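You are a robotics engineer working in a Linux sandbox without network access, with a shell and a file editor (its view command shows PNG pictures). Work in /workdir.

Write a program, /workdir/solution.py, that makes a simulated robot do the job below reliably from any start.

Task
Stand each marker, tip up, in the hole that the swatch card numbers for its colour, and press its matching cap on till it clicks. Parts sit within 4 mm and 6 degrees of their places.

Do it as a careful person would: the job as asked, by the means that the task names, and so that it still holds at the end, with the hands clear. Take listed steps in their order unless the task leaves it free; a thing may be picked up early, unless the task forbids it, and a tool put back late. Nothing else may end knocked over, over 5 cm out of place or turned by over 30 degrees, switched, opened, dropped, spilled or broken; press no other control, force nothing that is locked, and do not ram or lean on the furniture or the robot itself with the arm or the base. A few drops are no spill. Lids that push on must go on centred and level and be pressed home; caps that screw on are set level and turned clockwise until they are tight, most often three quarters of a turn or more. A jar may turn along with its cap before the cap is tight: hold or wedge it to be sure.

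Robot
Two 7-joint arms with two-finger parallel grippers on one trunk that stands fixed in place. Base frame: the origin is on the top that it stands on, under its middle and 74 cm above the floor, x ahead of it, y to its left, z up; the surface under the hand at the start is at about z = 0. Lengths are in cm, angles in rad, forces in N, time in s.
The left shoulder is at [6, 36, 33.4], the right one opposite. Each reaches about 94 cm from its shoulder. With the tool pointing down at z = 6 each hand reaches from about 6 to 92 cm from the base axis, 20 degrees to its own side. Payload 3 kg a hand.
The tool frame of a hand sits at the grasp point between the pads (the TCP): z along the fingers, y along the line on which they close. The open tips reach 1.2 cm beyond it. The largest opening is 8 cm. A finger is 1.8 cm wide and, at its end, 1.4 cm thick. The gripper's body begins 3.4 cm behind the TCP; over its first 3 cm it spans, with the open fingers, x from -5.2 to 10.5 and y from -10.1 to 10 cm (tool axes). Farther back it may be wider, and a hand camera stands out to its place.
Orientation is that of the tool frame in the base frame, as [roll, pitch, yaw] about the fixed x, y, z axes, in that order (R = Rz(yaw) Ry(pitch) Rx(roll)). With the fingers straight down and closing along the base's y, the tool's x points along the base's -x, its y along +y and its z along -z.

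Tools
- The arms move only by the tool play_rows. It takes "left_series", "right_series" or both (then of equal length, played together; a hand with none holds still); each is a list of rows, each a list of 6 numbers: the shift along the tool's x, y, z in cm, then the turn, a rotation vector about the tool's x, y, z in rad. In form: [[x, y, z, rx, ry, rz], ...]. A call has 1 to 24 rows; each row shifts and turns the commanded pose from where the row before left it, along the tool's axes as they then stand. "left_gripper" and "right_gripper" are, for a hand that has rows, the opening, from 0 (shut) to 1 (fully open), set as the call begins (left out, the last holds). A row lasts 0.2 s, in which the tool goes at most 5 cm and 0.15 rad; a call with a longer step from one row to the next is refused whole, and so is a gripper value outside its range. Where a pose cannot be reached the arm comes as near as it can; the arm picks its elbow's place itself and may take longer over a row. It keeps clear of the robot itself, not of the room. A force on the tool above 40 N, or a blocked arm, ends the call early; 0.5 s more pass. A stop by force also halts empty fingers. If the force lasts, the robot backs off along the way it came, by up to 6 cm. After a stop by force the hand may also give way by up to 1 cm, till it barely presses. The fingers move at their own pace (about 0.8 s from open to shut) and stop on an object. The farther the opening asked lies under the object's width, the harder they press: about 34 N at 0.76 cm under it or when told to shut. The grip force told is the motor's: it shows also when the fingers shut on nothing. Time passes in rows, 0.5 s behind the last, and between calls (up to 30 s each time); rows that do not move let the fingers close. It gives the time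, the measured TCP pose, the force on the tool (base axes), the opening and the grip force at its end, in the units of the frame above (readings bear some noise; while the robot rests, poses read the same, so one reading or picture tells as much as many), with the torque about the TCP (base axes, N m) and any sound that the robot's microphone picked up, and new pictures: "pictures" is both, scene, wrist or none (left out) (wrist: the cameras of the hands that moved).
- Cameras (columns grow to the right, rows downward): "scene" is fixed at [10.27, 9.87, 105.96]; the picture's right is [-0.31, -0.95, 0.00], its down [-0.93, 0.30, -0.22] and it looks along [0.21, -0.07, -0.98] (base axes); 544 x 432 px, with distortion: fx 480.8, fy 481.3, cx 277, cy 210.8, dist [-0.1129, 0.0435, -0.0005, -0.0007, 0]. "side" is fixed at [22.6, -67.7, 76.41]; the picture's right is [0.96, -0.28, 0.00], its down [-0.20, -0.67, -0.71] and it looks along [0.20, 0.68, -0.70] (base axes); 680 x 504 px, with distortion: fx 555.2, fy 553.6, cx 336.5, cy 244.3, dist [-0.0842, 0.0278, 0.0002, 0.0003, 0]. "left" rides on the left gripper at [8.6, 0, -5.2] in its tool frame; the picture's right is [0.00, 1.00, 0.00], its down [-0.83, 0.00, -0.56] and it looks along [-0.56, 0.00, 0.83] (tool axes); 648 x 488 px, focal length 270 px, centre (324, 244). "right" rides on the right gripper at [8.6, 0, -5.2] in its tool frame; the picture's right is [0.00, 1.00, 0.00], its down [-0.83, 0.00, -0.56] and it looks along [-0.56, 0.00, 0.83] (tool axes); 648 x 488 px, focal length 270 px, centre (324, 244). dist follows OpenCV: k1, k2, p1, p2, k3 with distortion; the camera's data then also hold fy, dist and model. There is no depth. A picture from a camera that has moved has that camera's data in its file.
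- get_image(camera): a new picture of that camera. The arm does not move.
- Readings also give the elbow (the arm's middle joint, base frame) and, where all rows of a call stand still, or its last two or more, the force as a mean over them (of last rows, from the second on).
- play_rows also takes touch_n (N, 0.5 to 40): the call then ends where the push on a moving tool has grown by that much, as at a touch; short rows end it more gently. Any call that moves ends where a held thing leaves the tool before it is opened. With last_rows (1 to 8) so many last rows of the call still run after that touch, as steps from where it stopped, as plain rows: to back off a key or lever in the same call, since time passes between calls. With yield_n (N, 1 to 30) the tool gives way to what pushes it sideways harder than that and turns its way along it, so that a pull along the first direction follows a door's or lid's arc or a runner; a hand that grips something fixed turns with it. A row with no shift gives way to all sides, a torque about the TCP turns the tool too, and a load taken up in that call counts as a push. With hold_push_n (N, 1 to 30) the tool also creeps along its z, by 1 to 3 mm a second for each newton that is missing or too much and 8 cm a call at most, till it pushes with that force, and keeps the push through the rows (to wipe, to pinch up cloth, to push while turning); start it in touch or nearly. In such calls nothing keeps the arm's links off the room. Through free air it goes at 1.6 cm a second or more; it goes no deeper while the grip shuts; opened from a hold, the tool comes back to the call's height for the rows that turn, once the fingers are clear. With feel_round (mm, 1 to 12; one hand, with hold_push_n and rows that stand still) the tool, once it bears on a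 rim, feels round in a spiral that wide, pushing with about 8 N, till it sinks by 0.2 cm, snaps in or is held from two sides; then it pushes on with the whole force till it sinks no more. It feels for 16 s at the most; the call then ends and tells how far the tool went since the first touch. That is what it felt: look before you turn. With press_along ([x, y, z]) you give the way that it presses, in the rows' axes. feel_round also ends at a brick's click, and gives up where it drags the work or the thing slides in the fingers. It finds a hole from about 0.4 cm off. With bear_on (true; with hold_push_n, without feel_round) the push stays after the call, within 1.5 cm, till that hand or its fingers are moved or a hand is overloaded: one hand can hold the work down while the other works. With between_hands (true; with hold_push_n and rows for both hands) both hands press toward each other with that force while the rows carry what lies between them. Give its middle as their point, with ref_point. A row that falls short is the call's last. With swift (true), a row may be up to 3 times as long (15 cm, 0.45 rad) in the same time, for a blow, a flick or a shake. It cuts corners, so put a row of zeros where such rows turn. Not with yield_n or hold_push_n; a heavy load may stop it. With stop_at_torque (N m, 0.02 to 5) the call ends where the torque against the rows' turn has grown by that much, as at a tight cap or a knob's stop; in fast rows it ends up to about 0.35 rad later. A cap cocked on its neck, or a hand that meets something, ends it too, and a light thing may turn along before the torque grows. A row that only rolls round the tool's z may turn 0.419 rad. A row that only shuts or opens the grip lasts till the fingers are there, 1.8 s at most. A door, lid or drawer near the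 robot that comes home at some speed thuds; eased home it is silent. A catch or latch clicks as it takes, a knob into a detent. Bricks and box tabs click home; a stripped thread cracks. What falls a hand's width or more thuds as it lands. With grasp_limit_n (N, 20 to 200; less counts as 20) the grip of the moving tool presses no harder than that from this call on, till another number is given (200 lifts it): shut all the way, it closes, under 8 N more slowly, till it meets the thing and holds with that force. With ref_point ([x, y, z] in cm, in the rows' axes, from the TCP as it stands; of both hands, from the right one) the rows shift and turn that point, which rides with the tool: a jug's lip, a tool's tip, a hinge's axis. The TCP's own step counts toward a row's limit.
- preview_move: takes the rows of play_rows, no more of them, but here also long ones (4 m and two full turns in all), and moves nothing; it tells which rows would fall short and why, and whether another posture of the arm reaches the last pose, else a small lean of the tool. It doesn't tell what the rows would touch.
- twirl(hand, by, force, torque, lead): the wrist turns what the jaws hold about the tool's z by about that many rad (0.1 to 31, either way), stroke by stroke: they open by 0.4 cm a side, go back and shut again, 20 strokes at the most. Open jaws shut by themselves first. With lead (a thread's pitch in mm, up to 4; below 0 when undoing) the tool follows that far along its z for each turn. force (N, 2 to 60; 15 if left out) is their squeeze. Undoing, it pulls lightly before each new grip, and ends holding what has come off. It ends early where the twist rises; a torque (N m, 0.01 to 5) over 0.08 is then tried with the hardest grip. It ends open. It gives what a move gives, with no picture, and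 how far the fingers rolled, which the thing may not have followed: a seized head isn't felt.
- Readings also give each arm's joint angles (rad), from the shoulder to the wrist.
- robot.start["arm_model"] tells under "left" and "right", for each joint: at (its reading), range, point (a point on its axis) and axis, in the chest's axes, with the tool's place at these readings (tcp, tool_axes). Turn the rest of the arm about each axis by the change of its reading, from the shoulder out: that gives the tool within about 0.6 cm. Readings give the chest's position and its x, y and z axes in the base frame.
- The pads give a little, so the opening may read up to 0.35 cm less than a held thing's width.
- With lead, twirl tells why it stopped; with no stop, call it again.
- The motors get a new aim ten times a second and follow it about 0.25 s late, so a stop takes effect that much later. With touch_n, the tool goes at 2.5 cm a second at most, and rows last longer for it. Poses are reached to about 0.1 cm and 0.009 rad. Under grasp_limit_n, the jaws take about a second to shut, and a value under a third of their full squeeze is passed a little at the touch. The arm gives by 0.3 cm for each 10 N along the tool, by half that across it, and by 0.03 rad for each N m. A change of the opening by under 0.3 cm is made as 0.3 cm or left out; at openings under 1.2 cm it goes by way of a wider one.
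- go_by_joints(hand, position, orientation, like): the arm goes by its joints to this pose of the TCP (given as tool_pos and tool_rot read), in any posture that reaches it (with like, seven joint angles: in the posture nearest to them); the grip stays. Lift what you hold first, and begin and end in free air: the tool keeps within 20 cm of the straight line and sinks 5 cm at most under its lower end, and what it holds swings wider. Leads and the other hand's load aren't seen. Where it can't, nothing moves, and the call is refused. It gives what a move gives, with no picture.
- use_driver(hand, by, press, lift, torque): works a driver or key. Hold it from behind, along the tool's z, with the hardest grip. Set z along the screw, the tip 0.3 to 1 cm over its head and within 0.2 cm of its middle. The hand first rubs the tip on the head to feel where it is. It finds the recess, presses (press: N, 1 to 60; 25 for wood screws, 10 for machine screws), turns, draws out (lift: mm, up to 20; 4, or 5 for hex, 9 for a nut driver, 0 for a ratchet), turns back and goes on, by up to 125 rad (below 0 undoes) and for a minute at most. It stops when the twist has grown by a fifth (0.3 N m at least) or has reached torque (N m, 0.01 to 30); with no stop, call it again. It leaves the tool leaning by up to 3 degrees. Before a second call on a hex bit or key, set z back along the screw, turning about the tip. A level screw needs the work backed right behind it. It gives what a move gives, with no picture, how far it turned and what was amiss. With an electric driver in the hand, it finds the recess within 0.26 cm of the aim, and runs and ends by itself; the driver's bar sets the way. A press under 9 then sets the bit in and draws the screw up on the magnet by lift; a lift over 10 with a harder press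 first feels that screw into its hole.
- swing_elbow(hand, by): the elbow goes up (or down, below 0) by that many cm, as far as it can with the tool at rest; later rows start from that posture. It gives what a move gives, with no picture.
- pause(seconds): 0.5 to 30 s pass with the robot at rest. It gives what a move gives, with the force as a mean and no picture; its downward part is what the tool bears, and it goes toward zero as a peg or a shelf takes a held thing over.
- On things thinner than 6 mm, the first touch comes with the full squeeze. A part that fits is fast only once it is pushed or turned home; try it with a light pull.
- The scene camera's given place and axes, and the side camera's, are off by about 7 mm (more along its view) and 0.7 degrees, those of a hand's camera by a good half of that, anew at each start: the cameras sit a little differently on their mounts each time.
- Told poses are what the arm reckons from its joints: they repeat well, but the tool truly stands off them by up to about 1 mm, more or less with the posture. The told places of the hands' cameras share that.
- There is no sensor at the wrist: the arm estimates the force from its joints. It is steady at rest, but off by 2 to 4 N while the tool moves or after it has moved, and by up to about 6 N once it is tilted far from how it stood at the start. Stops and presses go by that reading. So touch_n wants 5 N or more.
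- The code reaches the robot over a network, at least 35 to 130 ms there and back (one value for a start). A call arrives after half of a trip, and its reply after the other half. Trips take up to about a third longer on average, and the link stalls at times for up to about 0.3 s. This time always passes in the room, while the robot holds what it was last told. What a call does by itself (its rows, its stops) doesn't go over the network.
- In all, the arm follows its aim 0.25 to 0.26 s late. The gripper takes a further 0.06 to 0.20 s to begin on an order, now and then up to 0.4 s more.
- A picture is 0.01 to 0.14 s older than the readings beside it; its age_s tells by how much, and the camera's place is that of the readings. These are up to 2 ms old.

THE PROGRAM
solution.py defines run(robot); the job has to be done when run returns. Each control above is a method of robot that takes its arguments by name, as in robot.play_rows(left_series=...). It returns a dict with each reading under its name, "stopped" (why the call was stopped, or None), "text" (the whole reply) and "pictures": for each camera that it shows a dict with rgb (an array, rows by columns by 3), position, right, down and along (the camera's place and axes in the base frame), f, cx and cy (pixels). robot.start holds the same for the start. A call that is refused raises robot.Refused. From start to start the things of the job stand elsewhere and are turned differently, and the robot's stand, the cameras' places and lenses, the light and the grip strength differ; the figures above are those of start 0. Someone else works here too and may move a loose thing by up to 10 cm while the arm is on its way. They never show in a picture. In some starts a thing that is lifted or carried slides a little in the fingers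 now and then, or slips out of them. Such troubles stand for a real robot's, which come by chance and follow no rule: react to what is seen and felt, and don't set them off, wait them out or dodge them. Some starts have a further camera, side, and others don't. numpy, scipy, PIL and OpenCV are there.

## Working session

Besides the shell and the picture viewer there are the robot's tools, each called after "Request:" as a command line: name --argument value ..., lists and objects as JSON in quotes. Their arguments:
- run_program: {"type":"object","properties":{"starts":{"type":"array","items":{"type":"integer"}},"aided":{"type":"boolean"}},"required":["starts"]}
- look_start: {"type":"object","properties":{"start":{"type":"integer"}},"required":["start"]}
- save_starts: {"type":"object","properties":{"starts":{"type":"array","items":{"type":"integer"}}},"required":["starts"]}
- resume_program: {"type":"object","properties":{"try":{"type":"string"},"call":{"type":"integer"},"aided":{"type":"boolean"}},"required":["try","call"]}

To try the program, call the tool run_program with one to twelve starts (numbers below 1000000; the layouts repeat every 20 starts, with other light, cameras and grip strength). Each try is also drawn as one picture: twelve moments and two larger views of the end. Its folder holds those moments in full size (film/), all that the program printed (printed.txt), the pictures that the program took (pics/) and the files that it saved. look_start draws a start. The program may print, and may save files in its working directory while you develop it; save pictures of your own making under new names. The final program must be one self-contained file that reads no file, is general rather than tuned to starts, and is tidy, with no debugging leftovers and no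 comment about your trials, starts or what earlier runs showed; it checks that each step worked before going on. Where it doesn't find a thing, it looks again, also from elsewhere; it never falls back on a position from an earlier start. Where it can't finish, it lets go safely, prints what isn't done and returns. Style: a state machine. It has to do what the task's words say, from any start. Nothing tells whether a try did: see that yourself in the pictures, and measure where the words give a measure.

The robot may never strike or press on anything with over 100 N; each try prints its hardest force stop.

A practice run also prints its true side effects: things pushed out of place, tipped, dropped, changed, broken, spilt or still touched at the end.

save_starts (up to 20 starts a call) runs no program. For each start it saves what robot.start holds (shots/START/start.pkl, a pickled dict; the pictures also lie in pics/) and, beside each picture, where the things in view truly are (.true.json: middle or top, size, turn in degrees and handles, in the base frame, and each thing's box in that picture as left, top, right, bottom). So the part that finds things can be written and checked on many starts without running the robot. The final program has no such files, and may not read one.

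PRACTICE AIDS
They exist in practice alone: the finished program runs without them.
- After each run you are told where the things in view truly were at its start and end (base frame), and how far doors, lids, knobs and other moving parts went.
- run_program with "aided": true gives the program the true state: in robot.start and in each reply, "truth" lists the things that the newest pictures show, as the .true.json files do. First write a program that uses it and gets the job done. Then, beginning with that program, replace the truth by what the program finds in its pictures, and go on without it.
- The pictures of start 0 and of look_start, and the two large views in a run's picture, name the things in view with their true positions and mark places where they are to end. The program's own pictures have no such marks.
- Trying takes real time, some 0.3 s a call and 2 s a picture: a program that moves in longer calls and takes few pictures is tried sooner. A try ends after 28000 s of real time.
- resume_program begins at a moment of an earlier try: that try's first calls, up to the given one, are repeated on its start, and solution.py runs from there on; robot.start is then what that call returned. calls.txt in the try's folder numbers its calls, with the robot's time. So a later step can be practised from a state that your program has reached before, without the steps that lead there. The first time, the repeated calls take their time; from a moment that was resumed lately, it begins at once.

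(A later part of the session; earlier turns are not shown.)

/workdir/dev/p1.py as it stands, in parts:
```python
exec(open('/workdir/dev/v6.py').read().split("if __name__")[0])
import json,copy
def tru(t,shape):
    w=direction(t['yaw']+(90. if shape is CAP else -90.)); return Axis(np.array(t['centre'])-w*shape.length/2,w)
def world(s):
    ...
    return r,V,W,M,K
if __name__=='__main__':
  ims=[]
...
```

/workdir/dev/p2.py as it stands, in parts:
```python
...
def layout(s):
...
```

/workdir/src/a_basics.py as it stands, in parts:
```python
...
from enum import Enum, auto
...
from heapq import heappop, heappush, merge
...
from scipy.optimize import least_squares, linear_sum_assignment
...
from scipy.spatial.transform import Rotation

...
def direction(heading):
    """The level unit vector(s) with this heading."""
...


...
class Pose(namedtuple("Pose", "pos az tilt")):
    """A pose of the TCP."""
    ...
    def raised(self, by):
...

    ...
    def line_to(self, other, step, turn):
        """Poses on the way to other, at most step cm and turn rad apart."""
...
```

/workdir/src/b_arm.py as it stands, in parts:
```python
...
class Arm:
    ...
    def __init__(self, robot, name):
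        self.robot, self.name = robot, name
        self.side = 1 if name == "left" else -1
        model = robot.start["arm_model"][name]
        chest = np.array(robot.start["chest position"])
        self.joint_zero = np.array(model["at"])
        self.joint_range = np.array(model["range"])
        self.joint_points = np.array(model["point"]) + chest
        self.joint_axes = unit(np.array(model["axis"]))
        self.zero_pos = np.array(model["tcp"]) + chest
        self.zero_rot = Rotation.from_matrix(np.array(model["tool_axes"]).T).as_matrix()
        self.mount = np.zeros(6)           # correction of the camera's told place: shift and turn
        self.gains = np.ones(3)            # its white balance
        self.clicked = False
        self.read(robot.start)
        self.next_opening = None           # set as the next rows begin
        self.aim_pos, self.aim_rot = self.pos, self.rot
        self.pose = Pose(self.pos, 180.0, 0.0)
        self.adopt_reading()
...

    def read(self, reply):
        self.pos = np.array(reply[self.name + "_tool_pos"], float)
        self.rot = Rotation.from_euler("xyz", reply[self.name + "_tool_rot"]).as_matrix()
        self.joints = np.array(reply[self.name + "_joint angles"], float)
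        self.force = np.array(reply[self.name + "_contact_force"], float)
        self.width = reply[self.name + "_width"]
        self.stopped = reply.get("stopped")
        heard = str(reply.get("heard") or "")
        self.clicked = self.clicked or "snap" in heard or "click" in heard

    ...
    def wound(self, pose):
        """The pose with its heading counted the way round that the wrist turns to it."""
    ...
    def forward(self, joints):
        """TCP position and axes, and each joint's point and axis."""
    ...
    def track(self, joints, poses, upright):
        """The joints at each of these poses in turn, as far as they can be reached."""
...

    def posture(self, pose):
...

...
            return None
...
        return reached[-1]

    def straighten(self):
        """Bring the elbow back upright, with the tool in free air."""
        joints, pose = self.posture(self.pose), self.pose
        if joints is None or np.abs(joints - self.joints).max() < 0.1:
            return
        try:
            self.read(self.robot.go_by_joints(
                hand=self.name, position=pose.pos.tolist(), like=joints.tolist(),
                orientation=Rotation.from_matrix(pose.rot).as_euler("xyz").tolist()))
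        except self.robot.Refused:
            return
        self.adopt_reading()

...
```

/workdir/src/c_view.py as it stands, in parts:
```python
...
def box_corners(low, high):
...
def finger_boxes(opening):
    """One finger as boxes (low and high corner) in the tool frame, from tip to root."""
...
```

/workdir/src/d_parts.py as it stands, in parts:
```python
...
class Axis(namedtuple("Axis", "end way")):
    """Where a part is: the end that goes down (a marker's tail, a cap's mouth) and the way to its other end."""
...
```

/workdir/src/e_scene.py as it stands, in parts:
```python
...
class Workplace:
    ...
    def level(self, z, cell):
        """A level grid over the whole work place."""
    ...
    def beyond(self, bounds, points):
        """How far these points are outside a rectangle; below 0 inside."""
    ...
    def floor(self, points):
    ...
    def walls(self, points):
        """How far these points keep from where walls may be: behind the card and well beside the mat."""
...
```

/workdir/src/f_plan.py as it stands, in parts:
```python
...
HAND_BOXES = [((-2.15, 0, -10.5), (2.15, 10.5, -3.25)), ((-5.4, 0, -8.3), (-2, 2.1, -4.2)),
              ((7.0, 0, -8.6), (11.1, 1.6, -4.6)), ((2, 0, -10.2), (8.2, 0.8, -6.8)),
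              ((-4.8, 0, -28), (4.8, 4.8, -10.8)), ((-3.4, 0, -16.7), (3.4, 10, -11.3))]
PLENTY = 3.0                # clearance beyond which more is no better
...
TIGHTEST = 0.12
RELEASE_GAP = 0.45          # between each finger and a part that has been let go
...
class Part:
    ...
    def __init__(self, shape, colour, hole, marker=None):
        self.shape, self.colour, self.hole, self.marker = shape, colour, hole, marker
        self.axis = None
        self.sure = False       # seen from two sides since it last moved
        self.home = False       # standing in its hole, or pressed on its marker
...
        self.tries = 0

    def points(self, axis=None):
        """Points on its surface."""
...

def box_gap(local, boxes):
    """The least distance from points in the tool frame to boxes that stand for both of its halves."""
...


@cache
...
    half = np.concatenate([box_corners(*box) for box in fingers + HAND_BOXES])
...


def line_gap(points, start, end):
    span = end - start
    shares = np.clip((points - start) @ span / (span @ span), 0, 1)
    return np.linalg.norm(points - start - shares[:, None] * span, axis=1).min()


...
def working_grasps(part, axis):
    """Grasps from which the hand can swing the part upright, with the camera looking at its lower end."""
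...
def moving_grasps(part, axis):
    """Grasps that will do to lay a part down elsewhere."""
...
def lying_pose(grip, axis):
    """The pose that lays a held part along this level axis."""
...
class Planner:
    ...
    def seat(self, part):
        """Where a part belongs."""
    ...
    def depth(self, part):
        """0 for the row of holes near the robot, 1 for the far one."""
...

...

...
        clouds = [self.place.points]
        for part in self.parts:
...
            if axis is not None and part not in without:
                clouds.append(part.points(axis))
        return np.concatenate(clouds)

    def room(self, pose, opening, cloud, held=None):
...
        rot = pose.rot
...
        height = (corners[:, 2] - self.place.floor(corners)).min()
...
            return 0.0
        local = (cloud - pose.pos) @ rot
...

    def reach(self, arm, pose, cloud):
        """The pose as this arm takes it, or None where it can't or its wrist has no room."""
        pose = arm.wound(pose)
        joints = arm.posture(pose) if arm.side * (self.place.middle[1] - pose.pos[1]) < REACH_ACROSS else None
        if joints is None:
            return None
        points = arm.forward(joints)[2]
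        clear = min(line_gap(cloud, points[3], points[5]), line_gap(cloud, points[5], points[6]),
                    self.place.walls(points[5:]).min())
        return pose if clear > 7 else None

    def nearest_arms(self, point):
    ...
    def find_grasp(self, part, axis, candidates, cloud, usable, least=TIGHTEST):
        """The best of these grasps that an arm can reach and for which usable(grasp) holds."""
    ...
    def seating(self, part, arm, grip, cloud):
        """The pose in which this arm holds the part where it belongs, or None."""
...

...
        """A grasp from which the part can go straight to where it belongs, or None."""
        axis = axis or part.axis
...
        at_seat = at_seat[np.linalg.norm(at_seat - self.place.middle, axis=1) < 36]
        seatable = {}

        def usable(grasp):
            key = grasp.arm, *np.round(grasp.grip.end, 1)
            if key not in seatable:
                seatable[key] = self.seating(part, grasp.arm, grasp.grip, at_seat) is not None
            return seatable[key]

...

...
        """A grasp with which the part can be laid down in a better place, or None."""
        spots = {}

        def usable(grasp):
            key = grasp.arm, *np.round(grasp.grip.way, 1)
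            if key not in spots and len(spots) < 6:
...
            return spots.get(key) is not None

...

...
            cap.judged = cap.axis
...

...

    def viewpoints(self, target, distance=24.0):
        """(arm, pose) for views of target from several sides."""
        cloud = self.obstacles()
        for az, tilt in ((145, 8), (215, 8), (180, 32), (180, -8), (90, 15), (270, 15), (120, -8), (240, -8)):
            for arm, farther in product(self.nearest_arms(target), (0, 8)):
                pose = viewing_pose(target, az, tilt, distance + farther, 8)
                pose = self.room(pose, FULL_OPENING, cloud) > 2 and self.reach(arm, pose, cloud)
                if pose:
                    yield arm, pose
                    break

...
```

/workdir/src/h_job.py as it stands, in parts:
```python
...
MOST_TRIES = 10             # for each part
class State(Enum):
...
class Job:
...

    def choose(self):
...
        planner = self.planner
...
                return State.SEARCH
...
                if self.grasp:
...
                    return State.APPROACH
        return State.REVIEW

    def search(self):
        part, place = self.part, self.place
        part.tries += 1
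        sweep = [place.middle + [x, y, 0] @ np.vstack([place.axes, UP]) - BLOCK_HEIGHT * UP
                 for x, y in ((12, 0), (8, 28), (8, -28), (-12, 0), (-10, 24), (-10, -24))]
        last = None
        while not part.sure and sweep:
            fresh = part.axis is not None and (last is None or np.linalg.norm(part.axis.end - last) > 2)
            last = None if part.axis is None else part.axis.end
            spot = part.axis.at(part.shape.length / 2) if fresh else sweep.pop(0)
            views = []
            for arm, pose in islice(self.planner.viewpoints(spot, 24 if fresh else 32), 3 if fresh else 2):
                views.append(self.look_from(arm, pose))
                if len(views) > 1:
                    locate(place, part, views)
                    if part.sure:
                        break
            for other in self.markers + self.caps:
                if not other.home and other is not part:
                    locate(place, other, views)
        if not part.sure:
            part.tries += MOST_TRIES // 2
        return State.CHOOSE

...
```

```bash
cd /workdir; python3 - <<'E'
p='/workdir/src/b_arm.py'; s=open(p).read()
old=s[s.index("        self.rest_joints = "):s.index("    def read(self")]
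s=s.replace(old,'''        rest = self.joints * [0, 1, 0, 1, 0, 1, 0]
        self.postures = [(Pose(self.forward(rest)[0], 180.0, 0.0), rest)]

''')
old=s[s.index("    def posture(self"):s.index("    def straighten")]
s=s.replace(old,'''    def posture(self, pose):
        """The joints that reach pose with the elbow upright, or None. It works from the nearest known pose."""
        def distance(known):
            return np.abs(known[0].pos - pose.pos).sum() + (abs(known[0].az - pose.az) + abs(known[0].tilt - pose.tilt)) / 3

        nearest = min(self.postures, key=distance)
        poses = nearest[0].line_to(pose, 8, 0.3)
        reached = self.track(nearest[1], poses, True)
        if len(reached) < len(poses):
            return None
        if distance(nearest) > 25:
            self.postures.append((pose, reached[-1]))
        return reached[-1]

''')
open(p,'w').write(s)

p='/workdir/src/f_plan.py'; s=open(p).read()
old=s[s.index("def box_gap("):s.index("def line_gap")]
s=s.replace(old,'''def box_gap(local, boxes):
    """The least distance from points in the tool frame to boxes that stand for both of its halves."""
    x, y, z = local[:, 0], np.abs(local[:, 1]), local[:, 2]
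    least = PLENTY ** 2
    for low, high in boxes:
        near = np.nonzero((z > low[2] - PLENTY) & (z < high[2] + PLENTY) & (y < high[1] + PLENTY))[0]
        squares = sum(np.maximum(np.maximum(a - v[near], v[near] - b), 0) ** 2 for v, a, b in zip((x, y, z), low, high))
        least = squares.min(initial=least)
    return float(np.sqrt(least))


@cache
def hand_model(opening):
    """The fingers as boxes, with the space between their tips, and all corners of the hand."""
    (low, high), *roots = finger_boxes(opening)
    fingers = [((low[0], 0, low[2]), high), *roots]
    half = np.concatenate([box_corners(*box) for box in fingers + HAND_BOXES])
    return fingers, np.concatenate([half, half * [1, -1, 1]])


''')
old=s[s.index("    def obstacles(self"):s.index("    def reach(self")]
s=s.replace(old,'''    def turn(self, part):
        """When a part is due: the near row's markers, their caps, the far row's markers, their caps."""
        return 2 * self.depth(part) + (part.shape is CAP)

    def obstacles(self, *without, turn=0):
        """Points on everything but these parts, as it is now or will be by a later turn."""
        clouds = [self.place.points]
        for part in self.parts:
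            axis = self.seat(part) if self.turn(part) < turn and not part.home else part.axis
            if axis is not None and part not in without:
                clouds.append(part.points(axis))
        return np.concatenate(clouds)

    def room(self, pose, opening, cloud, held=None):
        """The least clearance of the hand, and of what it holds (the ends of its axis, in the tool frame)."""
        rot = pose.rot
        fingers, corners = hand_model(round(opening, 1))
        corners = pose.pos + corners @ rot.T
        height = (corners[:, 2] - self.place.floor(corners)).min()
        if height < 0.1:
            return 0.0
        local = (cloud - pose.pos) @ rot
        local = local[(np.abs(local[:, 1]) < 14) & (np.abs(local[:, 0] - 3) < 12)] if held is None else local
        gap = min(box_gap(local, fingers + HAND_BOXES), self.place.walls(corners).min(), height + 0.45)
        return gap if held is None else min(gap, line_gap(local, *held) - 0.7)

''')
old=s[s.index("    def working_grasp(self"):s.index("    def viewpoints")]
s=s.replace(old,'''    def working_grasp(self, part, axis=None, turn=0, least=TIGHTEST):
        """A grasp from which the part can go straight to where it belongs, or None."""
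        axis = axis or part.axis
        at_seat = self.obstacles(part, part.marker, turn=turn)
        at_seat = at_seat[np.linalg.norm(at_seat - self.place.middle, axis=1) < 36]
        seatable = {}

        def usable(grasp):
            key = grasp.arm, *np.round(grasp.grip.end, 1)
            if key not in seatable:
                seatable[key] = self.seating(part, grasp.arm, grasp.grip, at_seat) is not None
            return seatable[key]

        return self.find_grasp(part, axis, working_grasps(part, axis), self.obstacles(part, turn=turn), usable, least)

    def moving_grasp(self, part, turn=0, least=TIGHTEST):
        """A grasp with which the part can be laid down in a better place, or None."""
        spots = {}

        def usable(grasp):
            key = grasp.arm, *np.round(grasp.grip.way, 1)
            if key not in spots and len(spots) < 6:
                spots[key] = self.lay_by(part, grasp.arm, grasp.grip, grasp.width, turn)
            return spots.get(key) is not None

        return self.find_grasp(part, part.axis, moving_grasps(part, part.axis), self.obstacles(part, turn=turn), usable, least)

    def can_wait(self, cap):
        """Whether there will still be room to take this cap when its turn comes."""
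        turn = self.turn(cap)
        if cap.judged is None or np.linalg.norm(cap.judged.end - cap.axis.end) > 0.4:
            cap.judged = cap.axis
            cap.can_wait = bool(self.working_grasp(cap, turn=turn, least=0.4) or self.moving_grasp(cap, turn, 0.45))
        return cap.can_wait

    def lay_by(self, part, arm, grip, width, turn=0):
        """The pose that lays the held part on a free spot of the mat where it is easy to take, or None."""
        place, shape = self.place, part.shape
        now, due = self.obstacles(part, turn=turn), self.obstacles(part, turn=self.turn(part))
        things = cKDTree(now[place.beyond(place.mat, now) < -0.3, :2])
        grid = place.level(place.mat_z + shape.radius, 1.2).reshape(-1, 3)
        off = (grid - place.middle) @ place.axes.T
        spots = []
        for heading, cost in {0: 0, 45: 1, -45: 1, 90: 1.5, -90: 1.5}.items():
            way = direction(heading)
            line = grid[:, None] + np.linspace(-0.5, 0.5, 7)[:, None] * shape.length * way
            on_mat = np.nonzero(place.beyond(place.mat, line).max(axis=1) < -1)[0]
            space = things.query(line[on_mat, :, :2])[0].min(axis=1) - shape.radius
            costs = cost + np.abs(off[on_mat, 0] - 12) / 5 + np.abs(grid[on_mat, 1] - part.axis.end[1]) / 30
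            spots += [(c + max(3 - s, 0), Axis(ends[0], way)) for c, s, ends in zip(costs, space, line[on_mat]) if s > 1.3]
        tried = 0
        for _, axis in sorted(spots, key=lambda spot: spot[0]):
            pose, usual = lying_pose(grip, axis), next(working_grasps(part, axis))[1]
            if (self.room(usual.pose.raised(0.4), usual.opening, due) < 0.7
                    or self.room(pose, width + 0.15 + 2 * RELEASE_GAP, now) < 0.5 or not self.reach(arm, pose, now)):
                continue
            if self.working_grasp(part, axis, self.turn(part), 0.45):
                return arm.wound(pose)
            tried += 1
            if tried > 8:
                break
        return None

''')
s=s.replace("        self.judged = None      # the axis at which it was found easy to take\n","        self.judged = None      # the axis for which can_wait was worked out\n        self.can_wait = True\n")
open(p,'w').write(s)

p='/workdir/src/a_basics.py'; s=open(p).read()
s=s.replace("from functools import partial","from functools import cache, partial").replace("from scipy.spatial.transform","from scipy.spatial import cKDTree\nfrom scipy.spatial.transform"); open(p,'w').write(s)

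p='/workdir/src/h_job.py'; s=open(p).read()
old=s[s.index("    def choose(self"):s.index("    def search(self")]
s=s.replace(old,'''    def choose(self):
        """Row by row, the near one first, since the hand reaches in over the far one."""
        planner = self.planner
        left = [part for part in self.markers + self.caps if not part.home and part.tries < MOST_TRIES]
        for self.part in left:
            if not self.part.sure:
                return State.SEARCH
        left.sort(key=lambda part: abs((part.axis.end - self.place.middle) @ self.place.axes[1]))
        # Standing markers leave the hand less room, so caps that would be shut in are moved first.
        early = [part for part in left if part.marker and not part.marker.home and not planner.can_wait(part)]
        steps = [(early, partial(planner.moving_grasp), True)]
        for turn in range(4):
            due = [part for part in left if planner.turn(part) == turn and (part.marker is None or part.marker.home)]
            for least in (0.35, TIGHTEST):
                steps += [(due, partial(planner.working_grasp, least=least), False),
                          (due, partial(planner.moving_grasp, least=least), True)]
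        for parts, plan, self.relay in steps:
            for self.part in parts:
                self.grasp = plan(self.part)
                if self.grasp:
                    self.arm = self.grasp.arm
                    return State.APPROACH
        return State.REVIEW

''')
open(p,'w').write(s)
E
export OMP_NUM_THREADS=1 OPENBLAS_NUM_THREADS=1; (timeout 500 python3 dev/p2.py 1 2 3 4 5 6 7 8 9 0 > /tmp/a.txt 2>&1 &  timeout 500 python3 dev/p2.py 10 11 12 13 14 15 16 17 18 19 > /tmp/b.txt 2>&1; wait); cat /tmp/a.txt /tmp/b.txt
```

```text
1 11s [vio rE t15 r0.16->11,8] [pin rE t-15 r0.49->11,-1] [red lx t0 r0.66->10,6] [gre rx t0 r0.66->11,10] [yel lE t-15 r0.45->11,10] [tea rE t0 r0.64->11,-11] [blu lx t0 r0.66->8,13]  []
2 7s [yel rE t15 r0.64->12,8] [tea rE t0 r0.64->11,-11] [blu lx t30 r0.66->17,29] [gre rx t-15 r0.63->8,22]  []
3 5s [ora rE t-25 r0.19->11,-7] [pin lx t0 r0.66->10,4] [vio rx t0 r0.66->11,-10] [tea rE t0 r0.59->11,-11]  []
4 28s [red lE t0 r0.64->11,10] [ora lx t15 r0.66->11,10] [tea rx t0 r0.66->8,-13] [blu lx t0 r0.66->8,13] LEFT [('green', 'marker', array([ -5.5, -24.5,  -2.8]), -180), ('pink', 'marker', array([ -5.5, -29. ,  -2.8]), -180), ('green', 'cap', array([18.2, 12.7, -3.5]), -149), ('pink', 'cap', array([ 18.9, -29.3,  -3.5]), -110)]
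5 5s [ora lx t0 r0.66->10,6] [pin lE t-15 r0.57->11,-10] cgre l t38 s3.7 r0.35 az0 r1.94; [tea lE t0 r0.64->12,8] [yel lx t-15 r0.66->8,-22]  []
6 9s [yel rx t0 r0.14->10,-6] [pin lx t0 r0.66->10,4] [vio rE t0 r0.64->11,7] [ora lx t30 r0.49->11,10] [gre rx t-15 r0.66->8,22] [tea rx t-15 r0.66->8,-29] [blu lx t0 r0.46->8,30]  []
7 16s [tea lE t-15 r0.23->11,6] [red rx t-15 r0.66->8,-29] [gre lE t0 r0.64->11,10] [yel rx t20 r0.56->11,-10]  []
8 8s [red lx t-15 r0.52->10,4] [vio rE t0 r0.64->11,-7] [yel rx t30 r0.66->8,-22]  []
9 10s [vio lx t30 r0.66->16,30] [ora lx t0 r0.66->10,6] [red lx t59 r0.67->11,10] [tea rx t30 r0.46->10,5] [blu rE t-15 r0.64->11,-11]  []
0 58s mred l t40 s10.9 r0.49 az0 r3.00; mora r t40 s10.9 r0.48 az360 r1.38; mvio l t40 s8.3 r0.57 az0 r1.22; cora l t32 s3.7 r0.61 az0 r1.89; [red lE t0 r0.54->11,10] cred l t38 s3.3 r0.60 az0 r1.16; [vio rx t30 r0.50->10,0] cvio l t38 s3.3 r0.59 az0 r2.65; mblu r t40 s10.9 r0.48 az360 r3.00; mtea l t40 s10.9 r0.49 az0 r1.38; mgre r t40 s8.3 r0.61 az360 r1.00; myel l t40 s8.3 r0.59 az0 r1.00; cblu l t38 s3.3 r0.44 az0 r1.83; [gre lE t-15 r0.64->11,11] cgre l t38 s3.3 r0.60 az0 r1.16; [tea rx t0 r0.57->8,-20] ctea r t32 s3.3 r0.53 az360 r1.22; [yel rx t30 r0.66->8,-22] cyel r t38 s3.3 r0.60 az360 r1.16; LEFT [('pink', 'marker', array([ -5.5, -29. ,  -2.8]), -180), ('pink', 'cap', array([ 15.4, -27.4,  -3.5]), -175)]
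10 15s [ora lE t0 r0.64->11,7] [vio lx t15 r0.66->11,7] [red lx t0 r0.66->10,6] [yel rx t0 r0.66->8,-25] [tea rx t0 r0.66->8,-30] [blu lx t30 r0.49->17,29]  []
11 11s [pin rx t30 r0.18->11,8] [tea rE t-15 r0.57->11,-11] [blu rx t-15 r0.66->10,6] [gre lx t0 r0.66->8,13] [yel rx t0 r0.66->11,-10]  []
12 10s [gre rx t0 r0.23->10,2] [pin rx t-15 r0.26->10,-11] [vio lx t30 r0.36->16,29] [tea rE t0 r0.64->11,-10] [yel rx t-15 r0.66->8,-25]  []
13 24s [blu rE t-15 r0.35->10,10] [vio rx t0 r0.60->10,-6] [pin lE t0 r0.64->11,-7] [yel lE t-15 r0.53->11,11] [gre lE t0 r0.64->12,8] LEFT [('orange', 'cap', array([ 3.2, 33.4, -3.5]), -95)]
14 9s [pin lx t-15 r0.50->10,-5] [red rx t-15 r0.66->8,13] [yel rE t0 r0.64->11,-10] [tea lx t30 r0.62->8,-22] [blu lE t0 r0.64->8,23] [gre lx t0 r0.66->8,13]  []
15 7s [pin rE t0 r0.64->11,-10] [red lx t-25 r0.50->16,30] [ora lE t0 r0.64->16,29] [yel rE t15 r0.64->11,-8] [blu lx t-25 r0.66->8,24]  []
16 2s [red lx t0 r0.66->11,10] [ora lE t15 r0.47->11,10]  []
17 9s [pin lx t-25 r0.51->11,-4] [ora lx t44 r0.51->10,6] [blu rx t-15 r0.61->8,22] [tea rx t30 r0.64->10,-6] [yel rx t0 r0.66->8,-26]  []
18 83s [gre lx t30 r0.23->10,7] [pin rx t-15 r0.65->10,-11] [ora lE t0 r0.64->11,-8] [red lx t39 r0.45->8,13] [tea rE t0 r0.64->11,-8] [blu rE t-25 r0.16->11,-8] LEFT [('yellow', 'marker', array([-5.5, 29. , -2.8]), -180), ('violet', 'marker', array([-5.5, 24.5, -2.8]), -180), ('yellow', 'cap', array([15.4, -1.9, -3.5]), 104), ('violet', 'cap', array([16.2,  5.6, -3.5]), 74)]
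19 18s [ora lx t-15 r0.66->8,25] [pin rx t0 r0.66->11,-10] [red lx t-25 r0.48->10,4] [tea lE t0 r0.64->12,8] [blu lE t-15 r0.64->11,11] [yel rx t-3 r0.50->17,-30] LEFT [('green', 'cap', array([-2.6, 36.2, -4.6]), 19)]
```

```bash
cd /workdir; cat > dev/p3.py <<'E'
exec(open('/workdir/dev/p2.py').read().split("\nif __name__")[0])
for s,idx in ((0,6),(4,2),(18,3),(13,12),(19,10)):
    j=layout(s); P=j.planner; p=(j.markers+j.caps)[idx]; cloud=P.obstacles(p,turn=P.turn(p))
    print(s,p.name,p.shape.name,p.axis.at(2.3),'J',j.place.middle,'direct',bool(P.working_grasp(p,turn=P.turn(p))))
    seen=set()
    for kind,G in(('w',working_grasps(p,p.axis)),('m',moving_grasps(p,p.axis))):
      for c,g in G:
        r=P.room(g.pose,g.opening,cloud); k=(round(g.pose.az),round(g.pose.tilt))
        if r>0.12 and k not in seen and len(seen)<5:
            seen.add(k); a=P.nearest_arms(p.axis.end)[0]; po=a.wound(g.pose); q=[a.posture(po.raised(z)) for z in(0,14)]
            print('   ',kind,k,round(r,2),q,[P.reach(a,po.raised(z),cloud) is not None for z in(0,14)],None if q[0] is None else a.forward(q[0])[2][3])
print(j.arms[0].joint_range.T)
E
python3 dev/p3.py
```

```text
0 pink marker [ 26.75 -29.5    2.5 ] J [32.2  -0.52  5.31] direct False
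    w (-180, 40) 0.16 [array([0.17, 0.37, 0.  , 2.53, 0.13, 0.94, 0.05]), array([ 0.16, -0.02,  0.  ,  2.55,  0.1 ,  1.31,  0.09])] [True, True] [ 24.86 -32.83  59.87]
    w (-180, 33) 0.18 [array([0.18, 0.31, 0.  , 2.61, 0.14, 0.79, 0.05]), array([ 0.17, -0.11,  0.  ,  2.63,  0.1 ,  1.19,  0.1 ])] [True, True] [ 23.09 -32.9   61.06]
    w (-180, 45) 0.26 [array([0.16, 0.41, 0.  , 2.47, 0.13, 1.05, 0.05]), array([0.15, 0.03, 0.  , 2.49, 0.11, 1.4 , 0.09])] [True, True] [ 25.92 -32.85  59.08]
    w (-180, 26) 0.17 [array([0.19, 0.26, 0.  , 2.7 , 0.14, 0.63, 0.06]), array([ 0.18, -0.19,  0.  ,  2.71,  0.09,  1.07,  0.12])] [True, True] [ 21.79 -32.9   61.82]
    m (-180, 0) 0.94 [None, None] [False, False] None
4 green marker [ 21.75 -25.     2.5 ] J [27.2  -0.52  5.31] direct False
    w (-180, 40) 0.16 [array([0.32, 0.31, 0.  , 2.65, 0.27, 0.87, 0.08]), array([ 0.3 , -0.13,  0.  ,  2.68,  0.2 ,  1.27,  0.17])] [True, True] [ 22.72 -30.45  60.9 ]
    w (-180, 33) 0.18 [array([0.35, 0.25, 0.  , 2.73, 0.28, 0.73, 0.08]), array([ 0.32, -0.22,  0.  ,  2.75,  0.19,  1.16,  0.19])] [True, True] [ 20.87 -30.59  61.97]
    w (-180, 45) 0.26 [array([0.31, 0.36, 0.  , 2.59, 0.26, 0.98, 0.07]), array([ 0.28, -0.07,  0.  ,  2.62,  0.2 ,  1.36,  0.16])] [True, True] [ 23.86 -30.34  60.15]
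    w (-180, 26) 0.17 [array([0.38, 0.21, 0.  , 2.81, 0.31, 0.57, 0.09]), array([ 0.34, -0.31,  0.  ,  2.83,  0.17,  1.05,  0.22])] [True, True] [ 19.55 -30.56  62.61]
    m (-180, 0) 0.94 [None, None] [False, False] None
18 yellow marker [21.75 28.5   2.5 ] J [27.2  -0.52  5.31] direct True
    w (-180, 40) 0.47 [array([0.25, 0.26, 0.  , 2.75, 0.22, 0.82, 0.04]), array([ 0.22, -0.22,  0.  ,  2.78,  0.15,  1.27,  0.13])] [True, True] [21.6  32.08 61.82]
    w (-180, 45) 0.49 [array([0.23, 0.31, 0.  , 2.69, 0.21, 0.92, 0.04]), array([ 0.21, -0.15,  0.  ,  2.73,  0.15,  1.34,  0.12])] [True, True] [23.14 31.96 60.9 ]
    w (-180, 33) 0.4 [array([0.27, 0.2 , 0.  , 2.83, 0.23, 0.68, 0.04]), array([ 0.24, -0.32,  0.  ,  2.86,  0.14,  1.18,  0.15])] [True, True] [19.91 32.19 62.7 ]
    w (-180, 26) 0.3 [array([0.3 , 0.16, 0.  , 2.91, 0.27, 0.52, 0.04]), None] [True, False] [18.58 32.09 63.28]
    m (-180, 0) 0.96 [None, None] [False, False] None
13 orange cap [30.5 27.9  1.8] J [27.25 -5.52  5.31] direct False
    w (-95, 38) 0.33 [array([0.05, 0.22, 0.  , 2.89, 1.48, 0.67, 0.06]), None] [True, False] [20.78 35.25 62.51]
    w (-95, 32) 0.41 [array([0.14, 0.19, 0.  , 2.9 , 1.55, 0.56, 0.1 ]), None] [True, False] [19.94 33.98 62.86]
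    w (-95, 45) 0.29 [array([-0.05,  0.26,  0.  ,  2.86,  1.41,  0.79,  0.03]), None] [True, False] [22.07 36.84 61.82]
    w (-95, 25) 0.47 [array([0.26, 0.18, 0.  , 2.9 , 1.62, 0.43, 0.14]), None] [True, False] [19.33 32.51 63.01]
    w (-105, 38) 0.3 [array([0.05, 0.23, 0.  , 2.86, 1.29, 0.68, 0.08]), None] [True, False] [21.08 35.25 62.36]
19 green cap [29.6 30.7  0.7] J [32.2  -5.52  5.31] direct False
    m (-71, -15) 0.15 [None, None] [False, False] None
    m (-251, 15) 0.15 [None, None] [False, False] None
    m (-251, 30) 0.24 [array([ 0.32,  0.25,  0.  ,  2.86, -0.87,  0.55, -0.06]), None] [True, False] [20.89 31.02 62.03]
    m (-161, -15) 0.13 [None, None] [False, False] None
    m (19, 15) 0.13 [array([ 0.1 ,  0.28,  0.  ,  2.8 , -2.57,  0.2 , -0.14]), None] [True, False] [22.43 34.34 61.57]
[[-2.86 -1.73 -2.86  0.1  -2.86 -0.58 -3.65]
 [ 2.86  1.73  2.86  3.04  2.86  3.12  2.08]]
```

```bash
cd /workdir; grep -rhE "short|limit" runs/00[2-7]*/printed.txt | cut -c1-260 | sort | uniq -c | sort -rn | head -12; cat > dev/p3.py <<'E'
exec(open('/workdir/dev/p2.py').read().split("\nif __name__")[0])
j=layout(0); P=j.planner; p=j.markers[6]; cloud=P.obstacles(p); a=j.arms[1]
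for c,g in working_grasps(p,p.axis):
    r=P.room(g.pose,g.opening,cloud)
    if g.opening>2.5 and g.pose.tilt in(40,45): print(round(c,2),g.pose.tilt,round(-g.grip.end@g.grip.way,1),g.pose.pos,round(r,2),round(box_gap((p.points()-g.pose.pos)@g.pose.rot,HAND_BOXES),2),P.seating(p,a,g.grip,cloud) is not None)
E
python3 dev/p3.py
```

```text
0 40.0 10.4 [ 34.85 -29.5    3.1 ] 0.0 1.6 True
0.05 40.0 10.9 [ 35.35 -29.5    3.1 ] 0.16 1.69 True
0.1 40.0 10.4 [ 34.85 -29.5    3.3 ] 0.0 1.8 True
0.1 45.0 10.4 [ 34.85 -29.5    3.08] 0.0 1.29 True
0.15 40.0 10.9 [ 35.35 -29.5    3.3 ] 0.31 1.89 True
0.15 45.0 10.9 [ 35.35 -29.5    3.08] 0.12 1.38 True
0.2 40.0 9.4 [ 33.85 -29.5    3.1 ] 0.0 1.37 True
0.2 45.0 10.4 [ 34.85 -29.5    3.28] 0.01 1.48 True
0.25 45.0 10.9 [ 35.35 -29.5    3.28] 0.26 1.57 True
0.3 40.0 10.4 [ 34.85 -29.5    3.52] 0.17 2.02 True
0.3 40.0 8.3 [ 32.75 -29.5    3.1 ] 0.48 0.76 True
0.3 40.0 9.4 [ 33.85 -29.5    3.3 ] 0.0 1.56 True
0.3 45.0 9.4 [ 33.85 -29.5    3.08] 0.0 1.05 True
0.35 40.0 10.9 [ 35.35 -29.5    3.52] 0.48 2.1 True
0.4 40.0 8.3 [ 32.75 -29.5    3.3 ] 0.61 0.92 True
0.4 40.0 7.2 [ 31.65 -29.5    3.1 ] 0.57 0.29 True
0.4 45.0 10.4 [ 34.85 -29.5    3.5 ] 0.18 1.7 True
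0.4 45.0 9.4 [ 33.85 -29.5    3.28] 0.0 1.24 True
0.4 45.0 8.3 [ 32.75 -29.5    3.08] 0.51 0.34 True
0.45 45.0 10.9 [ 35.35 -29.5    3.5 ] 0.41 1.78 True
0.5 40.0 9.4 [ 33.85 -29.5    3.52] 0.17 1.78 True
0.5 40.0 7.2 [ 31.65 -29.5    3.3 ] 0.64 0.46 True
0.5 45.0 8.3 [ 32.75 -29.5    3.28] 0.59 0.48 True
0.5 45.0 7.2 [ 31.65 -29.5    3.08] 0.53 0.0 True
0.6 40.0 8.3 [ 32.75 -29.5    3.52] 0.75 1.08 True
0.6 45.0 9.4 [ 33.85 -29.5    3.5 ] 0.16 1.41 True
0.6 45.0 7.2 [ 31.65 -29.5    3.28] 0.59 0.0 True
0.7 40.0 7.2 [ 31.65 -29.5    3.52] 0.78 0.66 True
0.7 45.0 8.3 [ 32.75 -29.5    3.5 ] 0.7 0.63 True
0.8 45.0 7.2 [ 31.65 -29.5    3.5 ] 0.7 0.12 True
```

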